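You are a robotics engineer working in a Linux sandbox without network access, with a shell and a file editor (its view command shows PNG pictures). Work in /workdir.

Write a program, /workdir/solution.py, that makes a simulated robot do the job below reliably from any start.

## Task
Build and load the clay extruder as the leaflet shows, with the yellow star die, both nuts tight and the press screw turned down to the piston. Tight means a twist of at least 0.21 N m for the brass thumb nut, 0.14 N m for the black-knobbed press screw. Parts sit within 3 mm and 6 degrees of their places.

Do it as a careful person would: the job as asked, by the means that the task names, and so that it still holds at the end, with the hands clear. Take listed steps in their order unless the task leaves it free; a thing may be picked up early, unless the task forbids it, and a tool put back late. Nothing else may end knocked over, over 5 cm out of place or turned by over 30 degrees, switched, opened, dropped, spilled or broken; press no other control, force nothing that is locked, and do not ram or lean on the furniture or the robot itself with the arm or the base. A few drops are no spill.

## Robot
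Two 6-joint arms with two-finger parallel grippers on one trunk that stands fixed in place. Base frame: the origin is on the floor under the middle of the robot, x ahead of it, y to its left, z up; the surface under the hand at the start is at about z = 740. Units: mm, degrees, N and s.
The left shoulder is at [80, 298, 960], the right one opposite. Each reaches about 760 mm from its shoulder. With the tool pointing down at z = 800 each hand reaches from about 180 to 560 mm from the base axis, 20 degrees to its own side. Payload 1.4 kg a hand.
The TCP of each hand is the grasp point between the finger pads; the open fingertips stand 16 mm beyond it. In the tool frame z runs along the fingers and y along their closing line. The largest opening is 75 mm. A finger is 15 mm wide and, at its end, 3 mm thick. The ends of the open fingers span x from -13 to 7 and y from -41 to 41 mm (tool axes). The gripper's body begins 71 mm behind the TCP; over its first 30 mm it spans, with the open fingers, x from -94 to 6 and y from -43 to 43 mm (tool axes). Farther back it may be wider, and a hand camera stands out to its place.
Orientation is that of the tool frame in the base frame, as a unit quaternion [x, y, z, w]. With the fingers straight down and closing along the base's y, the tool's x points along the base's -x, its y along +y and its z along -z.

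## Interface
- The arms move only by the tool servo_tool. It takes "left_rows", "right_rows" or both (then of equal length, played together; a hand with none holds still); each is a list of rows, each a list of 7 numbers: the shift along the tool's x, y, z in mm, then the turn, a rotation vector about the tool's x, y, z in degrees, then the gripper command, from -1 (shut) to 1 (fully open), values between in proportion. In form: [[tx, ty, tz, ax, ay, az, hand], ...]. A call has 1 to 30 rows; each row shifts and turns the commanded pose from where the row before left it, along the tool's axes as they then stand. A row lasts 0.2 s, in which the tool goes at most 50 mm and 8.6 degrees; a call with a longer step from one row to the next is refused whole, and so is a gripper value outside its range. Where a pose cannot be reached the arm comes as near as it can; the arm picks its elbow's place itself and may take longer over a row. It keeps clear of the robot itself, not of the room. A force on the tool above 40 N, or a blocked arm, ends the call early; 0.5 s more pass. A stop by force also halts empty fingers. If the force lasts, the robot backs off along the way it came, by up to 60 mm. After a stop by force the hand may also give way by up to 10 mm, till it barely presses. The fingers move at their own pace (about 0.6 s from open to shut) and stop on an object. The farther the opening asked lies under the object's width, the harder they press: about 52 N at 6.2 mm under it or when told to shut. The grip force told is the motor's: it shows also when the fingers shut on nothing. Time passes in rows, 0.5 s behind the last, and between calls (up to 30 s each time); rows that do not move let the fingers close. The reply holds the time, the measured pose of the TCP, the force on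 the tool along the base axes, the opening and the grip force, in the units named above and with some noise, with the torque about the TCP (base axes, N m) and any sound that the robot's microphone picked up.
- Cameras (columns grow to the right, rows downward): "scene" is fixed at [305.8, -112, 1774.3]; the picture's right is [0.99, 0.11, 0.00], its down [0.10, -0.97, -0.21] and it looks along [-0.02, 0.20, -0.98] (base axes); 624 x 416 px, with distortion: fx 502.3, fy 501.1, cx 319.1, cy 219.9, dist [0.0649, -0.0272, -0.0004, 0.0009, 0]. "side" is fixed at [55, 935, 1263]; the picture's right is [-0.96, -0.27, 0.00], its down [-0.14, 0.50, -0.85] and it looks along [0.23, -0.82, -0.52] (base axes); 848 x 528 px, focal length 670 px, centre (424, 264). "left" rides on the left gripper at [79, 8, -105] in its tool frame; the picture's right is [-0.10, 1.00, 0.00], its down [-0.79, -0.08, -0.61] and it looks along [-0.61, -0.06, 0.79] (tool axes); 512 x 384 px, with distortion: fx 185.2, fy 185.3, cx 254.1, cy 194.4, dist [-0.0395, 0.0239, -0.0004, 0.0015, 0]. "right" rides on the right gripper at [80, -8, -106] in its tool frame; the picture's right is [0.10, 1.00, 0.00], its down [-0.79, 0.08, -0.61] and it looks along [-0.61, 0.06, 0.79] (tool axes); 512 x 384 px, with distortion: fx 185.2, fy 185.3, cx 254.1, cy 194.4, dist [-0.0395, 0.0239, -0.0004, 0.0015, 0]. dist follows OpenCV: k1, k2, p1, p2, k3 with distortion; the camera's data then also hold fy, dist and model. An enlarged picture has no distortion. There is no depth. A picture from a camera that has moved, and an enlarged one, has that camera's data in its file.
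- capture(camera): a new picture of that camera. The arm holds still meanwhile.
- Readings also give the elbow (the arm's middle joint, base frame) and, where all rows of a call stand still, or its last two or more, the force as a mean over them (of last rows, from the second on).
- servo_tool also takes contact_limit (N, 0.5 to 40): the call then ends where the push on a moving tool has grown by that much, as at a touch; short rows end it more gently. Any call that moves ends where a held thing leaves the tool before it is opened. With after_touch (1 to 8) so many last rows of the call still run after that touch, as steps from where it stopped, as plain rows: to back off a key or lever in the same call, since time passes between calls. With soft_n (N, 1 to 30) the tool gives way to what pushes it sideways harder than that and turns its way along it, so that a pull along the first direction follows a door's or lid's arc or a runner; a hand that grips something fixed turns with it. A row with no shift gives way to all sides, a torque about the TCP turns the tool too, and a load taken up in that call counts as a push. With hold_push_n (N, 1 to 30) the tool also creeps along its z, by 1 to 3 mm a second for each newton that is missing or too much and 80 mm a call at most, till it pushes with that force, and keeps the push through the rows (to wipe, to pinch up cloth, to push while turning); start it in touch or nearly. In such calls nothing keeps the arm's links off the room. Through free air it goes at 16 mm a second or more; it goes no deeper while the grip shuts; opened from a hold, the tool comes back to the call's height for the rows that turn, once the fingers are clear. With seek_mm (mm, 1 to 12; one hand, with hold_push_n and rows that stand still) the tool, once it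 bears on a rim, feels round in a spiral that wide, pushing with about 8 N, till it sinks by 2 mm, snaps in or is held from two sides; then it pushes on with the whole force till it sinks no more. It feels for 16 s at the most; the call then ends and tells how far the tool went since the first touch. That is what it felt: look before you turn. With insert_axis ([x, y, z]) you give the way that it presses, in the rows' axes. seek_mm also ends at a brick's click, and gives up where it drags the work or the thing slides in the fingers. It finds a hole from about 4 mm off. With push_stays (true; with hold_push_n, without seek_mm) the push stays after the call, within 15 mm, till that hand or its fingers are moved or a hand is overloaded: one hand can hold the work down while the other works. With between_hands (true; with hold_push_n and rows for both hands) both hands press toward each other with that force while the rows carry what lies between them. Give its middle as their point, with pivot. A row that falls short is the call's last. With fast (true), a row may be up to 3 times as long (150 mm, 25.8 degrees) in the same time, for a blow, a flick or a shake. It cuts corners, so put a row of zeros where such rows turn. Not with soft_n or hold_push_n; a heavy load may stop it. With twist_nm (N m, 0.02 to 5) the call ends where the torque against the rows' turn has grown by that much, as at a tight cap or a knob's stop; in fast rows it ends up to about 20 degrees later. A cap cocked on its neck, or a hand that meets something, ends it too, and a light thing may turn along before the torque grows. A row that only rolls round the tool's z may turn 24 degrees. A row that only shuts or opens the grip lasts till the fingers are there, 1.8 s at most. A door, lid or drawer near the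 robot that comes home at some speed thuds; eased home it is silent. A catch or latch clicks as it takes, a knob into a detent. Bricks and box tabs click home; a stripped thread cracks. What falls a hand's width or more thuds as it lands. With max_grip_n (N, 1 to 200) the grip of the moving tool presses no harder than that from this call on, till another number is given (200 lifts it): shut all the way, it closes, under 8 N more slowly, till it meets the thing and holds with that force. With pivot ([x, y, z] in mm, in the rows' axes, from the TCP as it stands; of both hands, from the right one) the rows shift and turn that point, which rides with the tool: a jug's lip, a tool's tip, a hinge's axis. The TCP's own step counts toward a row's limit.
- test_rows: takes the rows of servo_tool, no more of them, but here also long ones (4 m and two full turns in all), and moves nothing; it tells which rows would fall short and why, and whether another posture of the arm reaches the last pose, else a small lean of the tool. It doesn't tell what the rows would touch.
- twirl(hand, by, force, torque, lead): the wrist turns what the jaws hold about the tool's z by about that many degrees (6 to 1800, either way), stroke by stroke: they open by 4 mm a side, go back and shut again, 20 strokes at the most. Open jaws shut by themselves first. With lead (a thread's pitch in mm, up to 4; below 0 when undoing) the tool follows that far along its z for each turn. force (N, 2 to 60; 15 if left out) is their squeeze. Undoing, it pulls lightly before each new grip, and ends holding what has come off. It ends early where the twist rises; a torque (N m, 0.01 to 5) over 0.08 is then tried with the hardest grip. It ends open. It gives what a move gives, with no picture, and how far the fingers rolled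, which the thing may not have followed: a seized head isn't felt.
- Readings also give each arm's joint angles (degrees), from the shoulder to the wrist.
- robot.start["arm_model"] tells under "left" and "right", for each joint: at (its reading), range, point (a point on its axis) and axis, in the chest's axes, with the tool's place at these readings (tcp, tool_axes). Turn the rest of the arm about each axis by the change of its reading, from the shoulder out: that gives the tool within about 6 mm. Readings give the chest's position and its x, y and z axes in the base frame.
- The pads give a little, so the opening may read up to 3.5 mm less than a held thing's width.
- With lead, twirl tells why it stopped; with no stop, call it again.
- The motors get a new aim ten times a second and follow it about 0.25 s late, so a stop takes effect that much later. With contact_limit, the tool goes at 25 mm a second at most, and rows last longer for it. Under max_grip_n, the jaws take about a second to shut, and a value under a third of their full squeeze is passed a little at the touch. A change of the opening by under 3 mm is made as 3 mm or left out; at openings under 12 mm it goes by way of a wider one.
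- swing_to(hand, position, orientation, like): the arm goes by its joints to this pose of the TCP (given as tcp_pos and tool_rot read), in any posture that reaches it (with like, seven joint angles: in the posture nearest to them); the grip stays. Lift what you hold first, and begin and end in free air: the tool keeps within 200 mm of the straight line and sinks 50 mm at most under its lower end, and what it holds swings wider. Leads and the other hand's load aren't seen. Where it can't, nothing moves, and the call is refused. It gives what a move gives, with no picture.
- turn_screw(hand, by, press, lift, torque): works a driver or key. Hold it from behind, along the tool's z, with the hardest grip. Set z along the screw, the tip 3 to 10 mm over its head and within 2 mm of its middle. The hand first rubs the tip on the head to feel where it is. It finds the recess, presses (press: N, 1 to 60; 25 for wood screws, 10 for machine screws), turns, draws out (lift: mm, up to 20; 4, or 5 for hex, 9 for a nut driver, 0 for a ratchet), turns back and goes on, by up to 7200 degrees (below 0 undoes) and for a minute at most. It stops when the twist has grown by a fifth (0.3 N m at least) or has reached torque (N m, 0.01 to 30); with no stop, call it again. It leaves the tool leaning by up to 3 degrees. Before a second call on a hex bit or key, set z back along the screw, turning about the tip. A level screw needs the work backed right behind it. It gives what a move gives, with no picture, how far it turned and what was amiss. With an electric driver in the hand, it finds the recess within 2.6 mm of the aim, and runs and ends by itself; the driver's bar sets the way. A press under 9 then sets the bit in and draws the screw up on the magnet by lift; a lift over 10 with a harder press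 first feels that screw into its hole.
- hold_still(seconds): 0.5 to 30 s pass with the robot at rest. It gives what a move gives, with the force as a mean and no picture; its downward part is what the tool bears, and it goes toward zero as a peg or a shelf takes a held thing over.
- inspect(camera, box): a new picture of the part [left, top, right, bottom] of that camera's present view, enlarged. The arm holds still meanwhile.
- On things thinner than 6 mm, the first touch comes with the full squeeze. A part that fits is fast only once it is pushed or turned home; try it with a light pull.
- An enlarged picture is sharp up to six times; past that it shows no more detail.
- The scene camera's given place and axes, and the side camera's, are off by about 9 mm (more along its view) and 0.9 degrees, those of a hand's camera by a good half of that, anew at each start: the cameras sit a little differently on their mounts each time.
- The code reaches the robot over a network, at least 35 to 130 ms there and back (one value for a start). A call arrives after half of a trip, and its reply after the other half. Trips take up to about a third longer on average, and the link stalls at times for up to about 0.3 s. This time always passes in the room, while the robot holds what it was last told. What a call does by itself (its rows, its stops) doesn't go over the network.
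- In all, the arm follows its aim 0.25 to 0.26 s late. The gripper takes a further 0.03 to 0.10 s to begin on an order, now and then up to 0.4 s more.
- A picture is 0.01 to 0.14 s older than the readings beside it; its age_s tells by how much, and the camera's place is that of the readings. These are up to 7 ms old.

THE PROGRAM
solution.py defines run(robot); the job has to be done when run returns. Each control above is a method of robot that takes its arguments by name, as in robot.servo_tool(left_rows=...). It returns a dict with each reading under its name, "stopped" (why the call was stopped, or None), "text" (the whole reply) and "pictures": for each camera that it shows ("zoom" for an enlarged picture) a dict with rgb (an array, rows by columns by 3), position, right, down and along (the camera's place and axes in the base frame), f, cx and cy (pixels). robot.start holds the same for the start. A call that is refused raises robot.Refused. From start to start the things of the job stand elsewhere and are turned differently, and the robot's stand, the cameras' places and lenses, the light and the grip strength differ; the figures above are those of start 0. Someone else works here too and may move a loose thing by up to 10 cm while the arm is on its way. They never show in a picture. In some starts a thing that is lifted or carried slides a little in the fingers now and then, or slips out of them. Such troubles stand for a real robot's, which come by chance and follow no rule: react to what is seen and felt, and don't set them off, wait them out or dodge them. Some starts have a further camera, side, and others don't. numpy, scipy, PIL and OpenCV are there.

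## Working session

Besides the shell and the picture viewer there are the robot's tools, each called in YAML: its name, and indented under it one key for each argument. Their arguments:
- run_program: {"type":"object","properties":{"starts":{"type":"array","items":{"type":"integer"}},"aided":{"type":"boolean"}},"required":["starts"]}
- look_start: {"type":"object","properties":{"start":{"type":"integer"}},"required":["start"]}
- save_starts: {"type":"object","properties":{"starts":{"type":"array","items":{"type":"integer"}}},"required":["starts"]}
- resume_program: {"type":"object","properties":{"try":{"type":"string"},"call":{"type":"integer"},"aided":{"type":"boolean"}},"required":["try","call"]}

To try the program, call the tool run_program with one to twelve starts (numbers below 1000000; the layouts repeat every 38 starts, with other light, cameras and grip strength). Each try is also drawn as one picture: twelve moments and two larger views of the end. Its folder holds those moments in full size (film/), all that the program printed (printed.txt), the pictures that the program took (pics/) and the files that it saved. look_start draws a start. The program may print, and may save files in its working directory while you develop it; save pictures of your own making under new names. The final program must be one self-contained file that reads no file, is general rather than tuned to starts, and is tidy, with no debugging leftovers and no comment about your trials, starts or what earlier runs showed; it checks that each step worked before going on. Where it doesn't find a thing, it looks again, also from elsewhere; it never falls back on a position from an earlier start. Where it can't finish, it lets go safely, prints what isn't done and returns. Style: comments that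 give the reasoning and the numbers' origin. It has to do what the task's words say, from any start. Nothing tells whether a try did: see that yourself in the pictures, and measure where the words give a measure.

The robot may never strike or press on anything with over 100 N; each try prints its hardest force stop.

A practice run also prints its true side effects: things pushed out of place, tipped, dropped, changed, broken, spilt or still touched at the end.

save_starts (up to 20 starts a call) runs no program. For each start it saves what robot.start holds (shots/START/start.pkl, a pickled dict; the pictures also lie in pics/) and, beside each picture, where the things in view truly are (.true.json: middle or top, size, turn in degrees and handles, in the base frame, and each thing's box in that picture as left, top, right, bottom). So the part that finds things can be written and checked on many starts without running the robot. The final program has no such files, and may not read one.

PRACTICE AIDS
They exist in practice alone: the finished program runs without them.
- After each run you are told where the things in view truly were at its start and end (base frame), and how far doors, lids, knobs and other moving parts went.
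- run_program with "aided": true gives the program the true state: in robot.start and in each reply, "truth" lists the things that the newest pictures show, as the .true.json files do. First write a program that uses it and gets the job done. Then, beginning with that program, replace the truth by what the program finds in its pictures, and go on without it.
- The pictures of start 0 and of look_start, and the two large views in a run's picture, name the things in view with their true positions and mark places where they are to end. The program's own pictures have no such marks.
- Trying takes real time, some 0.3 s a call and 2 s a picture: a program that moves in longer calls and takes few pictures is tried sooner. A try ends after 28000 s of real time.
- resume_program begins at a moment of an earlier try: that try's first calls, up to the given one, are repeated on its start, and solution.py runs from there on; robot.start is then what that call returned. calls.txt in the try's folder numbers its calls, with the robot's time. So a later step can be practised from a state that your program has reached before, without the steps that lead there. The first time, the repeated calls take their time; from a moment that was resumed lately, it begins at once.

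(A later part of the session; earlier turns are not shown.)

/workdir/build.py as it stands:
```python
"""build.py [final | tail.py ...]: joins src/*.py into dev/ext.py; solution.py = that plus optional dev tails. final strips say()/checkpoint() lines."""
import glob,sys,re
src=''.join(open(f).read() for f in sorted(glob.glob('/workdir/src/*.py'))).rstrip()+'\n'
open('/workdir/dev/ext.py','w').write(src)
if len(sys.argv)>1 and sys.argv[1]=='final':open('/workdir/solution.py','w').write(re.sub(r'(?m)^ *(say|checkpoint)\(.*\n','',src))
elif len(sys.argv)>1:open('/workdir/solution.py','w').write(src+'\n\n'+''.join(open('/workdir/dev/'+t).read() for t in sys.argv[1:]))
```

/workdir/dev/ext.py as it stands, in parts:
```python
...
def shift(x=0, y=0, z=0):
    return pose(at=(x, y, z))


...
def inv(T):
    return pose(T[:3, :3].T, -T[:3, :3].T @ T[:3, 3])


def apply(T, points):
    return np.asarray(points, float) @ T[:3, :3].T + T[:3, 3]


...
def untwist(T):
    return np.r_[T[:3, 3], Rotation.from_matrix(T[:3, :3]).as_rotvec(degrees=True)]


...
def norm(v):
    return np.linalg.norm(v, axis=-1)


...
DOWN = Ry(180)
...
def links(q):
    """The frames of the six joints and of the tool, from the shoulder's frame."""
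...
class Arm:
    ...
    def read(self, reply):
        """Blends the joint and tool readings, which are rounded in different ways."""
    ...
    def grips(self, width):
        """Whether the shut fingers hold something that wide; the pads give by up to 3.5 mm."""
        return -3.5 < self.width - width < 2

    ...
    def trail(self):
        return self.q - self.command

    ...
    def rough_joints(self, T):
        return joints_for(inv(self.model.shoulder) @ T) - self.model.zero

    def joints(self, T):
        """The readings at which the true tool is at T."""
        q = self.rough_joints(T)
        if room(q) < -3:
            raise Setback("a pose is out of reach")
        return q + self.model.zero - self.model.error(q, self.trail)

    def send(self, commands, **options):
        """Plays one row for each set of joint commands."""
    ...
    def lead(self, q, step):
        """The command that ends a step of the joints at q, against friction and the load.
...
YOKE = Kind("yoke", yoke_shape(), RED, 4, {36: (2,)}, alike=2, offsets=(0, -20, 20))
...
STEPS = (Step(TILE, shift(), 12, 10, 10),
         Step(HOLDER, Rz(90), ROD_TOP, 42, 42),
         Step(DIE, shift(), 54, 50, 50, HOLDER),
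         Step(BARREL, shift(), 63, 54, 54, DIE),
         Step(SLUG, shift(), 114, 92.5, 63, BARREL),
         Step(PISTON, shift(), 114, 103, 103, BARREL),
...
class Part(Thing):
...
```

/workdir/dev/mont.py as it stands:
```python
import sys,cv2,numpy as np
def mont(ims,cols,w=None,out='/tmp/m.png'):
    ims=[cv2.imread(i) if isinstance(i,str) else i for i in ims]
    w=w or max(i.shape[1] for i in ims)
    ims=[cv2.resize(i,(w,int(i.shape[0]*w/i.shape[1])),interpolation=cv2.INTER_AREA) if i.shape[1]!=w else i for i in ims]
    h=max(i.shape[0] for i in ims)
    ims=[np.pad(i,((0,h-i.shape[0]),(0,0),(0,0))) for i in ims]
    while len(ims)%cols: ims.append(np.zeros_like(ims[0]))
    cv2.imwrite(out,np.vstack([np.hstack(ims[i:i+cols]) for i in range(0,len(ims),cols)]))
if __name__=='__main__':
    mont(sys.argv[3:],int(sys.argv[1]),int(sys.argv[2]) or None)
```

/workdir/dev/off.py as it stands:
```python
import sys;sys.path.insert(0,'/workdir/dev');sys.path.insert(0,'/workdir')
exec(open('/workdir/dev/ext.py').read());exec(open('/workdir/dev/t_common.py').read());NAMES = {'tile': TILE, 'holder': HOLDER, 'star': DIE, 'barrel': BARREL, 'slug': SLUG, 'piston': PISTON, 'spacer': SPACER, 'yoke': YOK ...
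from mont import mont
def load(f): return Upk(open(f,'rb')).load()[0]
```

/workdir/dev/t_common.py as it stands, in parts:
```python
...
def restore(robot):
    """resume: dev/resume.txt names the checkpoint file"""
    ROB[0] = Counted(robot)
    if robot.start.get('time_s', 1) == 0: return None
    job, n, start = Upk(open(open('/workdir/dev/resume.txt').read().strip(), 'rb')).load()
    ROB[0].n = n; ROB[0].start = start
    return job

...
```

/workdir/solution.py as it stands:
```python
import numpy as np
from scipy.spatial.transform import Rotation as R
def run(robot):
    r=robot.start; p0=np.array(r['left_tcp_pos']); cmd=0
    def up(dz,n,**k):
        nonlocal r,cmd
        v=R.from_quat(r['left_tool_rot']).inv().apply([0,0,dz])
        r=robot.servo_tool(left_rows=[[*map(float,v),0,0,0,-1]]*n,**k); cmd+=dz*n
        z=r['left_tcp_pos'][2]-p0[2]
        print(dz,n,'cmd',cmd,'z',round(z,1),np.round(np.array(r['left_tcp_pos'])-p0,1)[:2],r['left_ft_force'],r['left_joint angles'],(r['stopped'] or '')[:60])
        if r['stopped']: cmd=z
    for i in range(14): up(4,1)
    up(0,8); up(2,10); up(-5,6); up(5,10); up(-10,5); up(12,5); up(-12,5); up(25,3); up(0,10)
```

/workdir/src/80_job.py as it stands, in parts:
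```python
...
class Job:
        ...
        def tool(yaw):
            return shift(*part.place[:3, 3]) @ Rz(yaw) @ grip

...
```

resume_program:
  try: "029_start6"
  call: 503

```text
start 6: the program ran to its end; ended at 718 s after 23 calls; force stops 0; side effects: ex yoke is still touched; picture: runs/030_start6/film.png
truly, at the start (base frame, mm): white catch tile middle [393.0, 155.0, 758.0], turned -90.0 degrees; silver die holder middle [398.0, 290.0, 758.0], turned -90.0 degrees; yellow star die middle [364.0, -161.0, 758.0], turned 172.0 degrees; aluminium barrel middle [509.0, 237.0, 782.0], turned 134.0 degrees; terracotta clay slug middle [470.0, 486.0, 760.0], turned -173.0 degrees; black piston middle [418.0, 407.0, 764.0], turned -117.0 degrees; steel spacer tube middle [588.0, 230.0, 789.0], turned -90.0 degrees; steel spacer tube middle [588.0, 300.0, 789.0], turned -90.0 degrees; red yoke middle [493.0, -121.0, 759.0], turned -89.0 degrees; brass thumb nut middle [397.0, -255.0, 759.0], turned -17.0 degrees; brass thumb nut middle [551.0, -189.0, 759.0], turned 10.0 degrees; black-knobbed press screw middle [570.0, -80.0, 767.0], turned -25.0 degrees; green strip die middle [388.0, -85.0, 758.0], turned -90.0 degrees
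truly, at the end (base frame, mm): white catch tile middle [534.0, 70.0, 767.0], turned -90.0 degrees; silver die holder middle [533.0, 70.0, 800.0], turned -90.0 degrees; yellow star die middle [532.0, 69.0, 808.0], turned -166.0 degrees; aluminium barrel middle [532.0, 69.0, 836.0], turned 139.0 degrees; terracotta clay slug middle [533.0, 69.0, 835.0], turned 124.0 degrees; black piston middle [531.0, 70.0, 867.0], turned -162.0 degrees; steel spacer tube middle [534.0, 127.0, 843.0], turned -106.0 degrees; steel spacer tube middle [533.0, 13.0, 843.0], turned -127.0 degrees; red yoke middle [401.0, -184.0, 830.0], turned 135.0 degrees; brass thumb nut middle [397.0, -255.0, 759.0], turned -17.0 degrees; brass thumb nut middle [551.0, -189.0, 759.0], turned 10.0 degrees; black-knobbed press screw middle [573.0, -76.0, 767.0], turned 21.0 degrees; green strip die middle [388.0, -85.0, 758.0], turned -90.0 degrees; blue coil die middle [388.0, 75.0, 758.0], turned -90.0 degrees; extruder parts board middle [488.0, 70.0, 761.0], turned -90.0 degrees; red extruder stand middle [533.0, 70.0, 827.0], turned -90.0 degrees
4 1 cmd 4 z 0.4 [0.1 0. ] [-1.2, 0.4, 2.1] [58.5, 61.1, 0.0, 59.7, 22.4, 95.9, 11.9] 
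4 1 cmd 8 z 0.3 [0.4 0.4] [-3.0, 3.2, 0.3] [58.4, 61.1, 0.0, 59.8, 22.4, 95.9, 11.9] 
4 1 cmd 12 z 0.6 [0.6 0.4] [-0.3, 0.8, -0.6] [58.4, 61.1, 0.0, 59.7, 22.5, 95.9, 11.9] 
4 1 cmd 16 z 0.9 [0.7 0.4] [-0.4, 1.0, -2.3] [58.4, 61.0, 0.0, 59.7, 22.5, 95.9, 11.9] 
4 1 cmd 20 z 1.6 [0.1 0.6] [-0.2, 0.4, -2.4] [58.4, 61.0, 0.0, 59.7, 22.7, 95.9, 11.9] 
4 1 cmd 24 z 2.4 [-2.   2.7] [-1.5, 2.5, -1.9] [58.5, 61.0, 0.0, 59.1, 24.2, 95.9, 11.8] 
4 1 cmd 28 z 3.8 [-2.7  4.2] [0.2, -1.9, -2.7] [58.5, 60.9, 0.0, 58.7, 25.2, 95.9, 11.8] 
4 1 cmd 32 z 4.6 [-3.1  5.6] [1.0, -3.1, -3.9] [58.4, 60.8, 0.0, 58.3, 26.2, 95.9, 11.8] 
4 1 cmd 36 z 4.6 [-3.8  5.7] [0.5, -0.9, -3.8] [58.5, 60.9, 0.0, 58.3, 26.3, 95.9, 11.8] 
4 1 cmd 40 z 5.0 [-3.8  6.8] [-0.2, 2.6, -3.1] [58.4, 60.8, 0.0, 58.3, 26.6, 95.8, 11.8] 
4 1 cmd 44 z 5.9 [-5.7  8.6] [0.2, -1.0, -4.2] [58.5, 60.7, 0.0, 57.8, 27.8, 95.9, 11.8] 
4 1 cmd 48 z 7.5 [-7.5 11.8] [1.5, -0.5, -5.1] [58.5, 60.6, 0.0, 57.3, 29.6, 95.9, 11.8] 
4 1 cmd 52 z 8.1 [-7.7 13.3] [0.2, -0.4, -3.8] [58.4, 60.6, 0.0, 57.0, 30.3, 95.8, 11.8] 
4 1 cmd 56 z 8.5 [-8.7 15.1] [-0.5, 1.2, -4.9] [58.4, 60.5, 0.0, 57.0, 30.9, 95.8, 11.8] 
0 8 cmd 56 z 8.8 [-9.1 15.5] [0.7, -0.9, -4.8] [58.4, 60.4, 0.0, 57.0, 31.1, 95.8, 11.8] 
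2 10 cmd 76 z 24.1 [-10.4  18.9] [2.3, -5.2, -5.9] [58.4, 59.5, 0.0, 54.9, 35.1, 95.8, 11.7] 
-5 6 cmd 46 z 20.3 [-7.3 13. ] [0.0, 0.1, -2.9] [58.4, 59.7, 0.0, 55.9, 32.1, 95.8, 11.8] 
5 10 cmd 96 z 42.9 [-11.3  18.8] [-1.5, 2.6, -3.7] [58.4, 58.7, 0.0, 51.9, 39.2, 95.8, 11.7] 
-10 5 cmd 46 z 24.1 [-5.8 11.8] [-0.6, -0.3, -2.8] [58.3, 59.6, 0.0, 55.4, 32.3, 95.8, 11.8] 
12 5 cmd 106 z 58.3 [-7.5 15.2] [2.5, -3.9, -4.6] [58.3, 58.9, 0.0, 48.4, 41.8, 95.7, 11.7] 
-12 5 cmd 46 z 23.7 [-6.1  9.3] [-0.5, 1.1, -2.7] [58.5, 60.2, 0.0, 54.3, 32.8, 95.9, 11.8] 
25 3 cmd 121 z 72.8 [-7.7 14.5] [-2.7, 4.2, -5.7] [58.3, 59.2, 0.0, 44.3, 45.7, 95.7, 11.6] 
0 10 cmd 121 z 73.4 [-8.  14.4] [0.2, 1.0, -4.3] [58.4, 59.2, 0.0, 44.2, 45.7, 95.7, 11.6]
```

```bash
cd /workdir && echo /workdir/runs/029_start6/ck_466.pkl > dev/resume.txt && cat > dev/t_x.py <<'E'
def run(robot):
    job = restore(robot); arm = job.arms[0]; arm.read(robot.start); arm.command = arm.q + arm.lag[1] * (0, 1, 1, 0, 0, 0); arm.opening = 0
    g = YOKE.grips[np.argmin([norm(untwist(g @ DOWN) - (-25, 0, 18.75, 0, -30, 0)) for g in YOKE.grips])]
    arm.held = Part(YOKE, inv(g)); start = arm.tool
    def show(tag): print(tag, 'dz', round(arm.tool[2, 3] - start[2, 3], 1), 'dev', untwist(inv(links(arm.q)[6]) @ links(arm.command)[6]).round(1), round(norm((links(arm.q) - links(arm.command))[6, :3, 3])), 'trail', arm.trail.round(1))
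    goal = arm.joints(shift(z=12) @ start); cmd = arm.lead(goal, goal - arm.q); c0 = arm.command.copy()
    print('lead', cmd - goal, untwist(inv(links(arm.q)[6]) @ links(cmd)[6]))
    try:
        for k in range(1, 11):
            arm.send([c0 + (cmd - c0) * k / 8]); show(k)
        arm.send([arm.command] * 15); show('still')
        c1 = arm.command.copy()
        arm.send(np.linspace(c1, c0, 8)); show('back')
        for n in (4, 6, 9, 16):
            arm.send(np.linspace(c0, cmd, n + 1)[1:]); show(f'n{n}')
            arm.send(np.linspace(cmd, c0, 8)); show('back')
    except Setback as e: print(e)
E
python3 build.py t_common.py t_x.py
```

```text
(no output)
```

resume_program:
  try: "029_start6"
  call: 503

```text
start 6: the program ran to its end; ended at 695 s after 7 calls; force stops 0; side effects: ex yoke is still touched; picture: runs/031_start6/film.png
truly, at the start (base frame, mm): white catch tile middle [393.0, 155.0, 758.0], turned -90.0 degrees; silver die holder middle [398.0, 290.0, 758.0], turned -90.0 degrees; yellow star die middle [364.0, -161.0, 758.0], turned 172.0 degrees; aluminium barrel middle [509.0, 237.0, 782.0], turned 134.0 degrees; terracotta clay slug middle [470.0, 486.0, 760.0], turned -173.0 degrees; black piston middle [418.0, 407.0, 764.0], turned -117.0 degrees; steel spacer tube middle [588.0, 230.0, 789.0], turned -90.0 degrees; steel spacer tube middle [588.0, 300.0, 789.0], turned -90.0 degrees; red yoke middle [493.0, -121.0, 759.0], turned -89.0 degrees; brass thumb nut middle [397.0, -255.0, 759.0], turned -17.0 degrees; brass thumb nut middle [551.0, -189.0, 759.0], turned 10.0 degrees; black-knobbed press screw middle [570.0, -80.0, 767.0], turned -25.0 degrees; green strip die middle [388.0, -85.0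, 758.0], turned -90.0 degrees
truly, at the end (base frame, mm): silver die holder middle [533.0, 70.0, 800.0], turned -90.0 degrees; aluminium barrel middle [532.0, 69.0, 836.0], turned 139.0 degrees; black piston middle [531.0, 70.0, 867.0], turned -162.0 degrees; steel spacer tube middle [534.0, 127.0, 843.0], turned -106.0 degrees; steel spacer tube middle [533.0, 13.0, 843.0], turned -127.0 degrees; red yoke middle [407.0, -193.0, 761.0], turned 135.0 degrees; brass thumb nut middle [397.0, -255.0, 759.0], turned -17.0 degrees; brass thumb nut middle [551.0, -189.0, 759.0], turned 10.0 degrees; black-knobbed press screw middle [573.0, -76.0, 767.0], turned 21.0 degrees; green strip die middle [388.0, -85.0, 758.0], turned -90.0 degrees; blue coil die middle [388.0, 75.0, 758.0], turned -90.0 degrees; extruder parts board middle [488.0, 70.0, 761.0], turned -90.0 degrees; red extruder stand middle [533.0, 70.0, 827.0], turned -90.0 degrees; yellow t-shirt middle [717.0, -425.0, 775.0], its own corners (two of the hem, then the upper outer ends) [[636.0, -420.0, 742.0], [712.0, -402.0, 741.0], [733.0, -523.0, 741.0], [656.0, -352.0, 743.0]], the middle of its top edge [809.0, -478.0, 742.0], 17% lying open
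lead [ 0.16 -2.18 -3.13 -1.18  0.29  0.05] [-53.3   -4.97 -31.19   0.93  -6.38  -0.86]
1 dz 0.0 dev [ 4.2  0.2  7.8 -0.1  0.4 -0. ] 9 trail [-0.  -1.6  1.2 -0.1 -0.  -0.1]
2 dz 0.5 dev [-4.2 -1.3  3.7  0.2 -0.8 -0.2] 6 trail [-0.  -1.   1.4  0.4 -0.  -0.1]
3 dz 1.7 dev [-12.3  -2.8   0.1   0.5  -2.1  -0.4] 13 trail [-0.  -0.4  1.4  1.1  0.1 -0.1]
4 dz 1.4 dev [-20.3  -3.8  -5.2   0.6  -3.1  -0.4] 21 trail [ 0.   0.3  1.7  1.1 -0.  -0.1]
5 dz 2.7 dev [-27.9  -4.9  -9.3   0.9  -4.2  -0.6] 30 trail [-0.   0.9  1.8  1.6  0.  -0.1]
6 dz 6.2 dev [-32.8  -6.3 -12.6   1.   -5.2  -0.7] 36 trail [ 0.1  1.5  1.5  2.3 -0.1 -0.2]
the left arm was stopped: stopped in row 1 (left hand): the arm was blocked; the commanded pose is now the measured one
```

```bash
cd /workdir && cat > solution.py <<'E'
import numpy as np
from scipy.spatial.transform import Rotation as R
def run(robot):
    r=robot.start; S={}
    def meas(): return np.array(r['left_tcp_pos']),R.from_quat(r['left_tool_rot'])
    def mv(d,a,n=1,**k):
        nonlocal r
        if 'p' not in S: S['p'],S['R']=meas()
        rows=[]
        for i in range(n):
            v=S['R'].inv().apply(d); rows.append([*map(float,v),*a,-1]); S['p']=S['p']+d; S['R']=S['R']*R.from_rotvec(a,degrees=True)
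        r=robot.servo_tool(left_rows=rows,**k); p,Q=meas()
        e=S['p']-p; w=(Q.inv()*S['R']).as_rotvec(degrees=True)
        out=f"{np.linalg.norm(e):.0f}/{np.linalg.norm(w):.1f}"
        print(out,(r['stopped'] or '')[30:55],end=' | ')
        if r['stopped']: S['p'],S['R']=p,Q; print('z',p[2])
        return r['stopped']
    def until(d,a,m=30,n=1):
        print('\n>>',d,a,n)
        for i in range(m):
            if mv(np.array(d,float),a,n): break
    mv(np.array([0,0,-3.]),[0,0,0],10,contact_limit=.5)
    until([0,0,-4],[0,0,0],22)
    until([0,0,3],[0,-.5,0],22)
    until([0,0,-1],[0,1,0],16)
    until([0,0,6],[0,0,0],14)
    until([0,0,0],[0,0,0],2,5)
E
```

```text
(no output)
```

resume_program:
  try: "029_start6"
  call: 503

```text
start 6: the program ran to its end; ended at 754 s after 77 calls; force stops 0; side effects: ex yoke is still touched; picture: runs/032_start6/film.png
truly, at the start (base frame, mm): white catch tile middle [393.0, 155.0, 758.0], turned -90.0 degrees; silver die holder middle [398.0, 290.0, 758.0], turned -90.0 degrees; yellow star die middle [364.0, -161.0, 758.0], turned 172.0 degrees; aluminium barrel middle [509.0, 237.0, 782.0], turned 134.0 degrees; terracotta clay slug middle [470.0, 486.0, 760.0], turned -173.0 degrees; black piston middle [418.0, 407.0, 764.0], turned -117.0 degrees; steel spacer tube middle [588.0, 230.0, 789.0], turned -90.0 degrees; steel spacer tube middle [588.0, 300.0, 789.0], turned -90.0 degrees; red yoke middle [493.0, -121.0, 759.0], turned -89.0 degrees; brass thumb nut middle [397.0, -255.0, 759.0], turned -17.0 degrees; brass thumb nut middle [551.0, -189.0, 759.0], turned 10.0 degrees; black-knobbed press screw middle [570.0, -80.0, 767.0], turned -25.0 degrees; green strip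 die middle [388.0, -85.0, 758.0], turned -90.0 degrees
truly, at the end (base frame, mm): silver die holder middle [534.0, 69.0, 800.0], turned -90.0 degrees; aluminium barrel middle [532.0, 69.0, 836.0], turned 139.0 degrees; black piston middle [531.0, 69.0, 867.0], turned -162.0 degrees; steel spacer tube middle [534.0, 126.0, 843.0], turned -106.0 degrees; steel spacer tube middle [533.0, 13.0, 843.0], turned -127.0 degrees; red yoke middle [401.0, -181.0, 784.0], turned 135.0 degrees; brass thumb nut middle [397.0, -255.0, 759.0], turned -17.0 degrees; brass thumb nut middle [551.0, -189.0, 759.0], turned 10.0 degrees; black-knobbed press screw middle [573.0, -76.0, 767.0], turned 21.0 degrees; green strip die middle [388.0, -85.0, 758.0], turned -90.0 degrees; blue coil die middle [388.0, 75.0, 758.0], turned -90.0 degrees; extruder parts board middle [488.0, 70.0, 761.0], turned -90.0 degrees; red extruder stand middle [533.0, 70.0, 827.0], turned -90.0 degrees; yellow t-shirt middle [717.0, -425.0, 775.0], its own corners (two of the hem, then the upper outer ends) [[636.0, -420.0, 742.0], [712.0, -402.0, 741.0], [733.0, -523.0, 741.0], [656.0, -352.0, 743.0]], the middle of its top edge [809.0, -478.0, 742.0], 17% lying open
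32/0.7 the force on the tool cha | z 796.5

>> [0, 0, -4] [0, 0, 0] 1
3/0.1  | 7/0.2  | 10/0.3  | 14/0.3  | 18/0.3  | 21/0.3  | 25/0.7  | 29/0.6  | 33/1.9  | 36/1.9  | 40/1.9  | 43/1.9  | 48/2.8  | 51/2.8  | 55/2.8  | 59/3.2  | 63/3.9  | 68/4.5  | 73/5.2  | 78/6.0  | 83/6.7  | 88/7.5  | 
>> [0, 0, 3] [0, -0.5, 0] 1
85/7.0  | 83/7.1  | 80/6.9  | 78/7.1  | 75/7.0  | 73/6.8  | 71/7.4  | 68/7.2  | 66/7.2  | 63/7.0  | 61/7.3  | 59/7.3  | 56/7.0  | 54/6.7  | 52/6.9  | 49/7.1  | 47/6.6  | 45/6.6  | 42/6.6  | 39/6.4  | 37/6.0  | 34/5.4  | 
>> [0, 0, -1] [0, 1, 0] 1
34/6.2  | 32/6.0  | 31/5.5  | 32/5.5  | 32/5.5  | 33/5.6  | 34/5.8  | 35/5.9  | 35/6.0  | 37/6.1  | 37/6.2  | 38/6.4  | 39/6.3  | 39/6.5  | 41/6.6  | 42/6.4  | 
>> [0, 0, 6] [0, 0, 0] 1
37/6.4  | 32/6.1  | 27/5.5  | 18/3.8  | 12/3.0  | 9/2.2  | 9/1.3  | 12/0.8  | 17/1.4  | 23/3.0  | 22/3.2  | 27/3.7  | 26/3.5  | 28/3.7  | 
>> [0, 0, 0] [0, 0, 0] 5
28/3.7  | 28/3.7  |
```

```bash
cd /workdir && cat > dev/t_x.py <<'E'
def run(robot):
    job = restore(robot); arm = job.arms[0]; arm.read(robot.start); arm.command = arm.q + arm.lag[1] * (0, 1, 1, 0, 0, 0); arm.opening = 0
    g = YOKE.grips[np.argmin([norm(untwist(g @ DOWN) - (-25, 0, 18.75, 0, -30, 0)) for g in YOKE.grips])]
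    arm.held = Part(YOKE, inv(g)); start = arm.tool
    def show(tag): print(tag, 'dz', round(arm.tool[2, 3] - start[2, 3], 1), round(norm((links(arm.q) - links(arm.command))[6, :3, 3])), 'trail', arm.trail.round(1))
    goal = arm.joints(shift(z=12) @ start); cmd = arm.lead(goal, goal - arm.q); c0 = arm.command.copy()
    try:
        for n in (20, 14, 10, 7, 4, 2):
            arm.send(np.linspace(c0, cmd, n + 1)[1:]); show(f'n{n}')
            arm.send(np.linspace(cmd, c0, 8)); show('back')
    except Setback as e:
        print(e); show('stopped'); arm.send([arm.command] * 5); show('still')
E
python3 build.py t_common.py t_x.py
```

```text
(no output)
```

resume_program:
  try: "029_start6"
  call: 503

```text
start 6: the program ran to its end; ended at 695 s after 2 calls; force stops 0; side effects: ex yoke is still touched; picture: runs/033_start6/film.png
truly, at the start (base frame, mm): white catch tile middle [393.0, 155.0, 758.0], turned -90.0 degrees; silver die holder middle [398.0, 290.0, 758.0], turned -90.0 degrees; yellow star die middle [364.0, -161.0, 758.0], turned 172.0 degrees; aluminium barrel middle [509.0, 237.0, 782.0], turned 134.0 degrees; terracotta clay slug middle [470.0, 486.0, 760.0], turned -173.0 degrees; black piston middle [418.0, 407.0, 764.0], turned -117.0 degrees; steel spacer tube middle [588.0, 230.0, 789.0], turned -90.0 degrees; steel spacer tube middle [588.0, 300.0, 789.0], turned -90.0 degrees; red yoke middle [493.0, -121.0, 759.0], turned -89.0 degrees; brass thumb nut middle [397.0, -255.0, 759.0], turned -17.0 degrees; brass thumb nut middle [551.0, -189.0, 759.0], turned 10.0 degrees; black-knobbed press screw middle [570.0, -80.0, 767.0], turned -25.0 degrees; green strip die middle [388.0, -85.0, 758.0],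 turned -90.0 degrees
truly, at the end (base frame, mm): silver die holder middle [533.0, 70.0, 800.0], turned -90.0 degrees; aluminium barrel middle [532.0, 69.0, 836.0], turned 139.0 degrees; black piston middle [531.0, 70.0, 867.0], turned -162.0 degrees; steel spacer tube middle [534.0, 127.0, 843.0], turned -106.0 degrees; steel spacer tube middle [533.0, 13.0, 843.0], turned -127.0 degrees; red yoke middle [407.0, -192.0, 763.0], turned 135.0 degrees; brass thumb nut middle [397.0, -255.0, 759.0], turned -17.0 degrees; brass thumb nut middle [551.0, -189.0, 759.0], turned 10.0 degrees; black-knobbed press screw middle [573.0, -76.0, 767.0], turned 21.0 degrees; green strip die middle [388.0, -85.0, 758.0], turned -90.0 degrees; blue coil die middle [388.0, 75.0, 758.0], turned -90.0 degrees; extruder parts board middle [488.0, 70.0, 761.0], turned -90.0 degrees; red extruder stand middle [533.0, 70.0, 827.0], turned -90.0 degrees; yellow t-shirt middle [717.0, -425.0, 775.0], its own corners (two of the hem, then the upper outer ends) [[636.0, -420.0, 742.0], [712.0, -402.0, 741.0], [733.0, -523.0, 741.0], [656.0, -352.0, 743.0]], the middle of its top edge [809.0, -478.0, 742.0], 17% lying open
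the left arm was stopped: stopped in row 20 (left hand): the arm was blocked; the commanded pose is now the measured one
stopped dz 4.4 0 trail [0. 0. 0. 0. 0. 0.]
still dz 4.5 0 trail [ 0. -0. -0.  0. -0. -0.]
```

```bash
cd /workdir && cat > solution.py <<'E'
import numpy as np
from scipy.spatial.transform import Rotation as R
def run(robot):
    r=robot.start; S={}
    def meas(): return np.array(r['left_tcp_pos']),R.from_quat(r['left_tool_rot'])
    z0=meas()[0][2]
    def mv(d,a,n=1,**k):
        nonlocal r
        if 'p' not in S: S['p'],S['R']=meas()
        rows=[]
        for i in range(n):
            rows.append([*map(float,d),*a,-1]); S['p']=S['p']+S['R'].apply(d); S['R']=S['R']*R.from_rotvec(a,degrees=True)
        r=robot.servo_tool(left_rows=rows,**k); p,Q=meas()
        e=Q.inv().apply(S['p']-p); w=(Q.inv()*S['R']).as_rotvec(degrees=True)
        print(f"{e[0]:.0f},{e[2]:.0f}/{w[1]:.1f} z{p[2]-z0:.0f}",(r['stopped'] or '')[30:55],end='|')
        if r['stopped']: S['p'],S['R']=p,Q; print(r['left_joint angles'])
        return r['stopped']
    def until(d,a,m=30,n=1):
        print('\n>>',d,a,n)
        for i in range(m):
            if mv(np.array(d,float),a,n): break
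    until([-6.6,-.6,-4],[0,-.8,0],12)
    until([0,0,0],[0,0,0],1,4)
    until([-6.6,-.6,-4],[0,-.8,0],10)
    until([0,0,0],[0,0,0],1,4)
    until([-6.6,-.6,-4],[0,0,0],10)
    until([0,0,0],[0,0,0],1,4)
    until([0,0,0],[0,-1,0],10)
E
```

```text
(no output)
```

resume_program:
  try: "029_start6"
  call: 503

```text
start 6: the program ran to its end; ended at 722 s after 36 calls; force stops 0; side effects: ex yoke is still touched; picture: runs/034_start6/film.png
truly, at the start (base frame, mm): white catch tile middle [393.0, 155.0, 758.0], turned -90.0 degrees; silver die holder middle [398.0, 290.0, 758.0], turned -90.0 degrees; yellow star die middle [364.0, -161.0, 758.0], turned 172.0 degrees; aluminium barrel middle [509.0, 237.0, 782.0], turned 134.0 degrees; terracotta clay slug middle [470.0, 486.0, 760.0], turned -173.0 degrees; black piston middle [418.0, 407.0, 764.0], turned -117.0 degrees; steel spacer tube middle [588.0, 230.0, 789.0], turned -90.0 degrees; steel spacer tube middle [588.0, 300.0, 789.0], turned -90.0 degrees; red yoke middle [493.0, -121.0, 759.0], turned -89.0 degrees; brass thumb nut middle [397.0, -255.0, 759.0], turned -17.0 degrees; brass thumb nut middle [551.0, -189.0, 759.0], turned 10.0 degrees; black-knobbed press screw middle [570.0, -80.0, 767.0], turned -25.0 degrees; green strip die middle [388.0, -85.0, 758.0], turned -90.0 degrees
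truly, at the end (base frame, mm): silver die holder middle [533.0, 70.0, 800.0], turned -90.0 degrees; aluminium barrel middle [532.0, 69.0, 836.0], turned 139.0 degrees; black piston middle [531.0, 70.0, 867.0], turned -162.0 degrees; steel spacer tube middle [534.0, 127.0, 843.0], turned -106.0 degrees; steel spacer tube middle [533.0, 13.0, 843.0], turned -127.0 degrees; red yoke middle [406.0, -187.0, 760.0], turned 135.0 degrees; brass thumb nut middle [397.0, -255.0, 759.0], turned -17.0 degrees; brass thumb nut middle [551.0, -189.0, 759.0], turned 10.0 degrees; black-knobbed press screw middle [573.0, -76.0, 767.0], turned 21.0 degrees; green strip die middle [388.0, -85.0, 758.0], turned -90.0 degrees; blue coil die middle [388.0, 75.0, 758.0], turned -90.0 degrees; extruder parts board middle [488.0, 70.0, 761.0], turned -90.0 degrees; red extruder stand middle [533.0, 70.0, 827.0], turned -90.0 degrees; yellow t-shirt middle [717.0, -425.0, 775.0], its own corners (two of the hem, then the upper outer ends) [[636.0, -420.0, 742.0], [712.0, -402.0, 741.0], [733.0, -523.0, 741.0], [656.0, -352.0, 743.0]], the middle of its top edge [809.0, -478.0, 742.0], 17% lying open

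>> [-6.6, -0.6, -4] [0, -0.8, 0] 1
-6,-4/-0.7 z0 |-13,-7/-1.6 z1 |-18,-11/-2.5 z1 |-24,-15/-3.4 z3 |-30,-19/-4.1 z3 |-37,-23/-5.0 z3 |-42,-27/-5.7 z5 |-51,-33/-7.1 z2 the arm was blocked; the |[58.5, 61.2, 0.0, 58.8, 24.1, 96.1, 11.7]

>> [0, 0, 0] [0, 0, 0] 4
0,0/0.0 z2 |
>> [-6.6, -0.6, -4] [0, -0.8, 0] 1
-6,-4/-0.7 z2 |-13,-6/-1.8 z4 |-19,-9/-3.0 z5 |-26,-13/-4.0 z5 |-32,-16/-5.1 z7 |-43,-23/-6.8 z2 the arm was blocked; the |[58.6, 61.3, 0.0, 57.7, 27.3, 96.5, 11.7]

>> [0, 0, 0] [0, 0, 0] 4
0,0/-0.0 z2 |
>> [-6.6, -0.6, -4] [0, 0, 0] 1
-7,-2/-1.2 z3 |-14,-5/-2.2 z5 |-13,-4/-2.3 z13 |-13,-4/-2.1 z20 |-13,-4/-2.1 z27 |-13,-6/-2.1 z32 |-14,-7/-2.3 z38 |-4,-1/-0.9 z55 |-42,-29/-6.8 z21 the arm was blocked; the |[58.3, 75.2, 0.0, 23.7, 54.1, 96.1, 11.5]

>> [0, 0, 0] [0, 0, 0] 4
-6,-4/-1.0 z15 |
>> [0, 0, 0] [0, -1, 0] 1
-18,-16/-3.2 z-1 |-24,-20/-4.4 z-8 |-9,-10/-1.7 z8 |-10,-9/-1.4 z8 |-11,-10/-1.6 z7 |-11,-10/-2.0 z6 |-13,-10/-2.3 z5 |-14,-11/-2.5 z4 |-15,-11/-2.9 z3 |-16,-11/-2.9 z2 |
```

```bash
cd /workdir && cat > /tmp/tl.py <<'E'
exec(open('/workdir/dev/off.py').read())
import glob
for d in sorted(glob.glob('/workdir/runs/02[89]_start*')):
    for f in sorted(glob.glob(d+'/ck_*.pkl'),key=lambda f:int(f.split('_')[-1][:-4])):
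        job=load(f)
        if getattr(job,'done',0) not in (2,9) or len(job.built)-1!=job.done: continue
        leg=job.leg; arm=leg.arm; k=STEPS[job.done-1].kind; arm.held=Part(k,inv(k.grips[leg.grip])); out=[]
        for T in (leg.start,leg.end):
            q=arm.rough_joints(T); q2=arm.rough_joints(shift(z=12)@T); c=arm.lead(q2,q2-q); x=untwist(inv(links(q2)[6])@links(c)[6]); out.append(f'{norm(x[:3]):.0f}/{norm(x[3:]):.1f}')
        print(d[-11:],k.name[-6:],arm.name[0],*out,end=' | ')
    print()
E
python3 /tmp/tl.py
```

```text
/028_start0 holder l 17/3.2 19/3.1 | /028_start0 yoke l 31/4.3 19/3.6 | 
/028_start1 holder l 21/3.3 25/3.3 | /028_start1 yoke r 22/3.0 25/3.7 | 
028_start10 holder r 31/4.4 23/3.6 | 028_start10 yoke r 16/2.7 22/3.6 | 

028_start14 holder l 19/2.1 26/3.0 | 028_start14 yoke l 41/5.1 15/2.3 | 
028_start15 holder l 15/1.9 28/3.7 | 028_start15 yoke r 20/2.6 19/2.6 | 
028_start16 holder l 21/3.2 25/2.9 | 028_start16 yoke l 41/5.5 20/3.2 | 
028_start18 holder l 17/2.9 19/2.7 | 028_start18 yoke l 31/4.1 22/3.4 | 
/028_start2 holder l 15/2.2 25/3.1 | /028_start2 yoke l 35/4.2 27/3.4 | 
/028_start3 holder l 19/2.4 21/2.5 | 
/028_start5 holder l 13/2.2 27/3.1 | /028_start5 yoke l 58/7.5 28/4.2 | 
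/028_start7 holder l 23/2.9 29/3.5 | /028_start7 yoke l 46/6.0 19/3.2 | 
029_start11 holder l 24/3.4 28/3.7 | 029_start11 yoke l 43/5.6 29/4.4 | 
029_start12 holder l 12/2.5 21/3.1 | 029_start12 yoke l 36/4.4 26/3.8 | 
029_start13 holder l 20/2.7 23/3.2 | 029_start13 yoke r 20/2.9 28/4.2 | 

029_start16 holder l 18/2.5 21/2.4 | 029_start16 yoke l 42/5.2 21/2.7 | 

/029_start3 holder l 13/2.0 17/2.3 | /029_start3 yoke l 30/3.8 22/3.1 | 
/029_start4 holder l 13/1.6 21/2.6 | /029_start4 yoke r 31/5.1 28/4.4 | 
/029_start6 holder l 18/2.2 27/3.2 | 
/029_start7 holder l 13/2.7 22/3.0 | /029_start7 yoke l 45/6.1 19/3.4 | 
/029_start8 holder l 21/2.7 21/2.9 | /029_start8 yoke l 40/5.4 28/4.4 | 
/029_start9 holder l 12/1.8 19/2.3 | /029_start9 yoke l 35/4.4 24/3.7 | 
```

```bash
cd /workdir && wc -l src/*.py && cat build.py
```

```text
    18 src/00_head.py
    84 src/10_poses.py
   257 src/20_shapes.py
   195 src/30_vision.py
   318 src/40_arm.py
    66 src/45_hand.py
   304 src/50_parts.py
   116 src/60_plan.py
   161 src/70_scene.py
   724 src/80_job.py
    13 src/90_run.py
  2256 total
"""build.py [final | tail.py ...]: joins src/*.py into dev/ext.py; solution.py = that plus optional dev tails. final strips say()/checkpoint() lines."""
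import glob,sys,re
src=''.join(open(f).read() for f in sorted(glob.glob('/workdir/src/*.py'))).rstrip()+'\n'
open('/workdir/dev/ext.py','w').write(src)
if len(sys.argv)>1 and sys.argv[1]=='final':open('/workdir/solution.py','w').write(re.sub(r'(?m)^ *(say|checkpoint)\(.*\n','',src))
elif len(sys.argv)>1:open('/workdir/solution.py','w').write(src+'\n\n'+''.join(open('/workdir/dev/'+t).read() for t in sys.argv[1:]))
```

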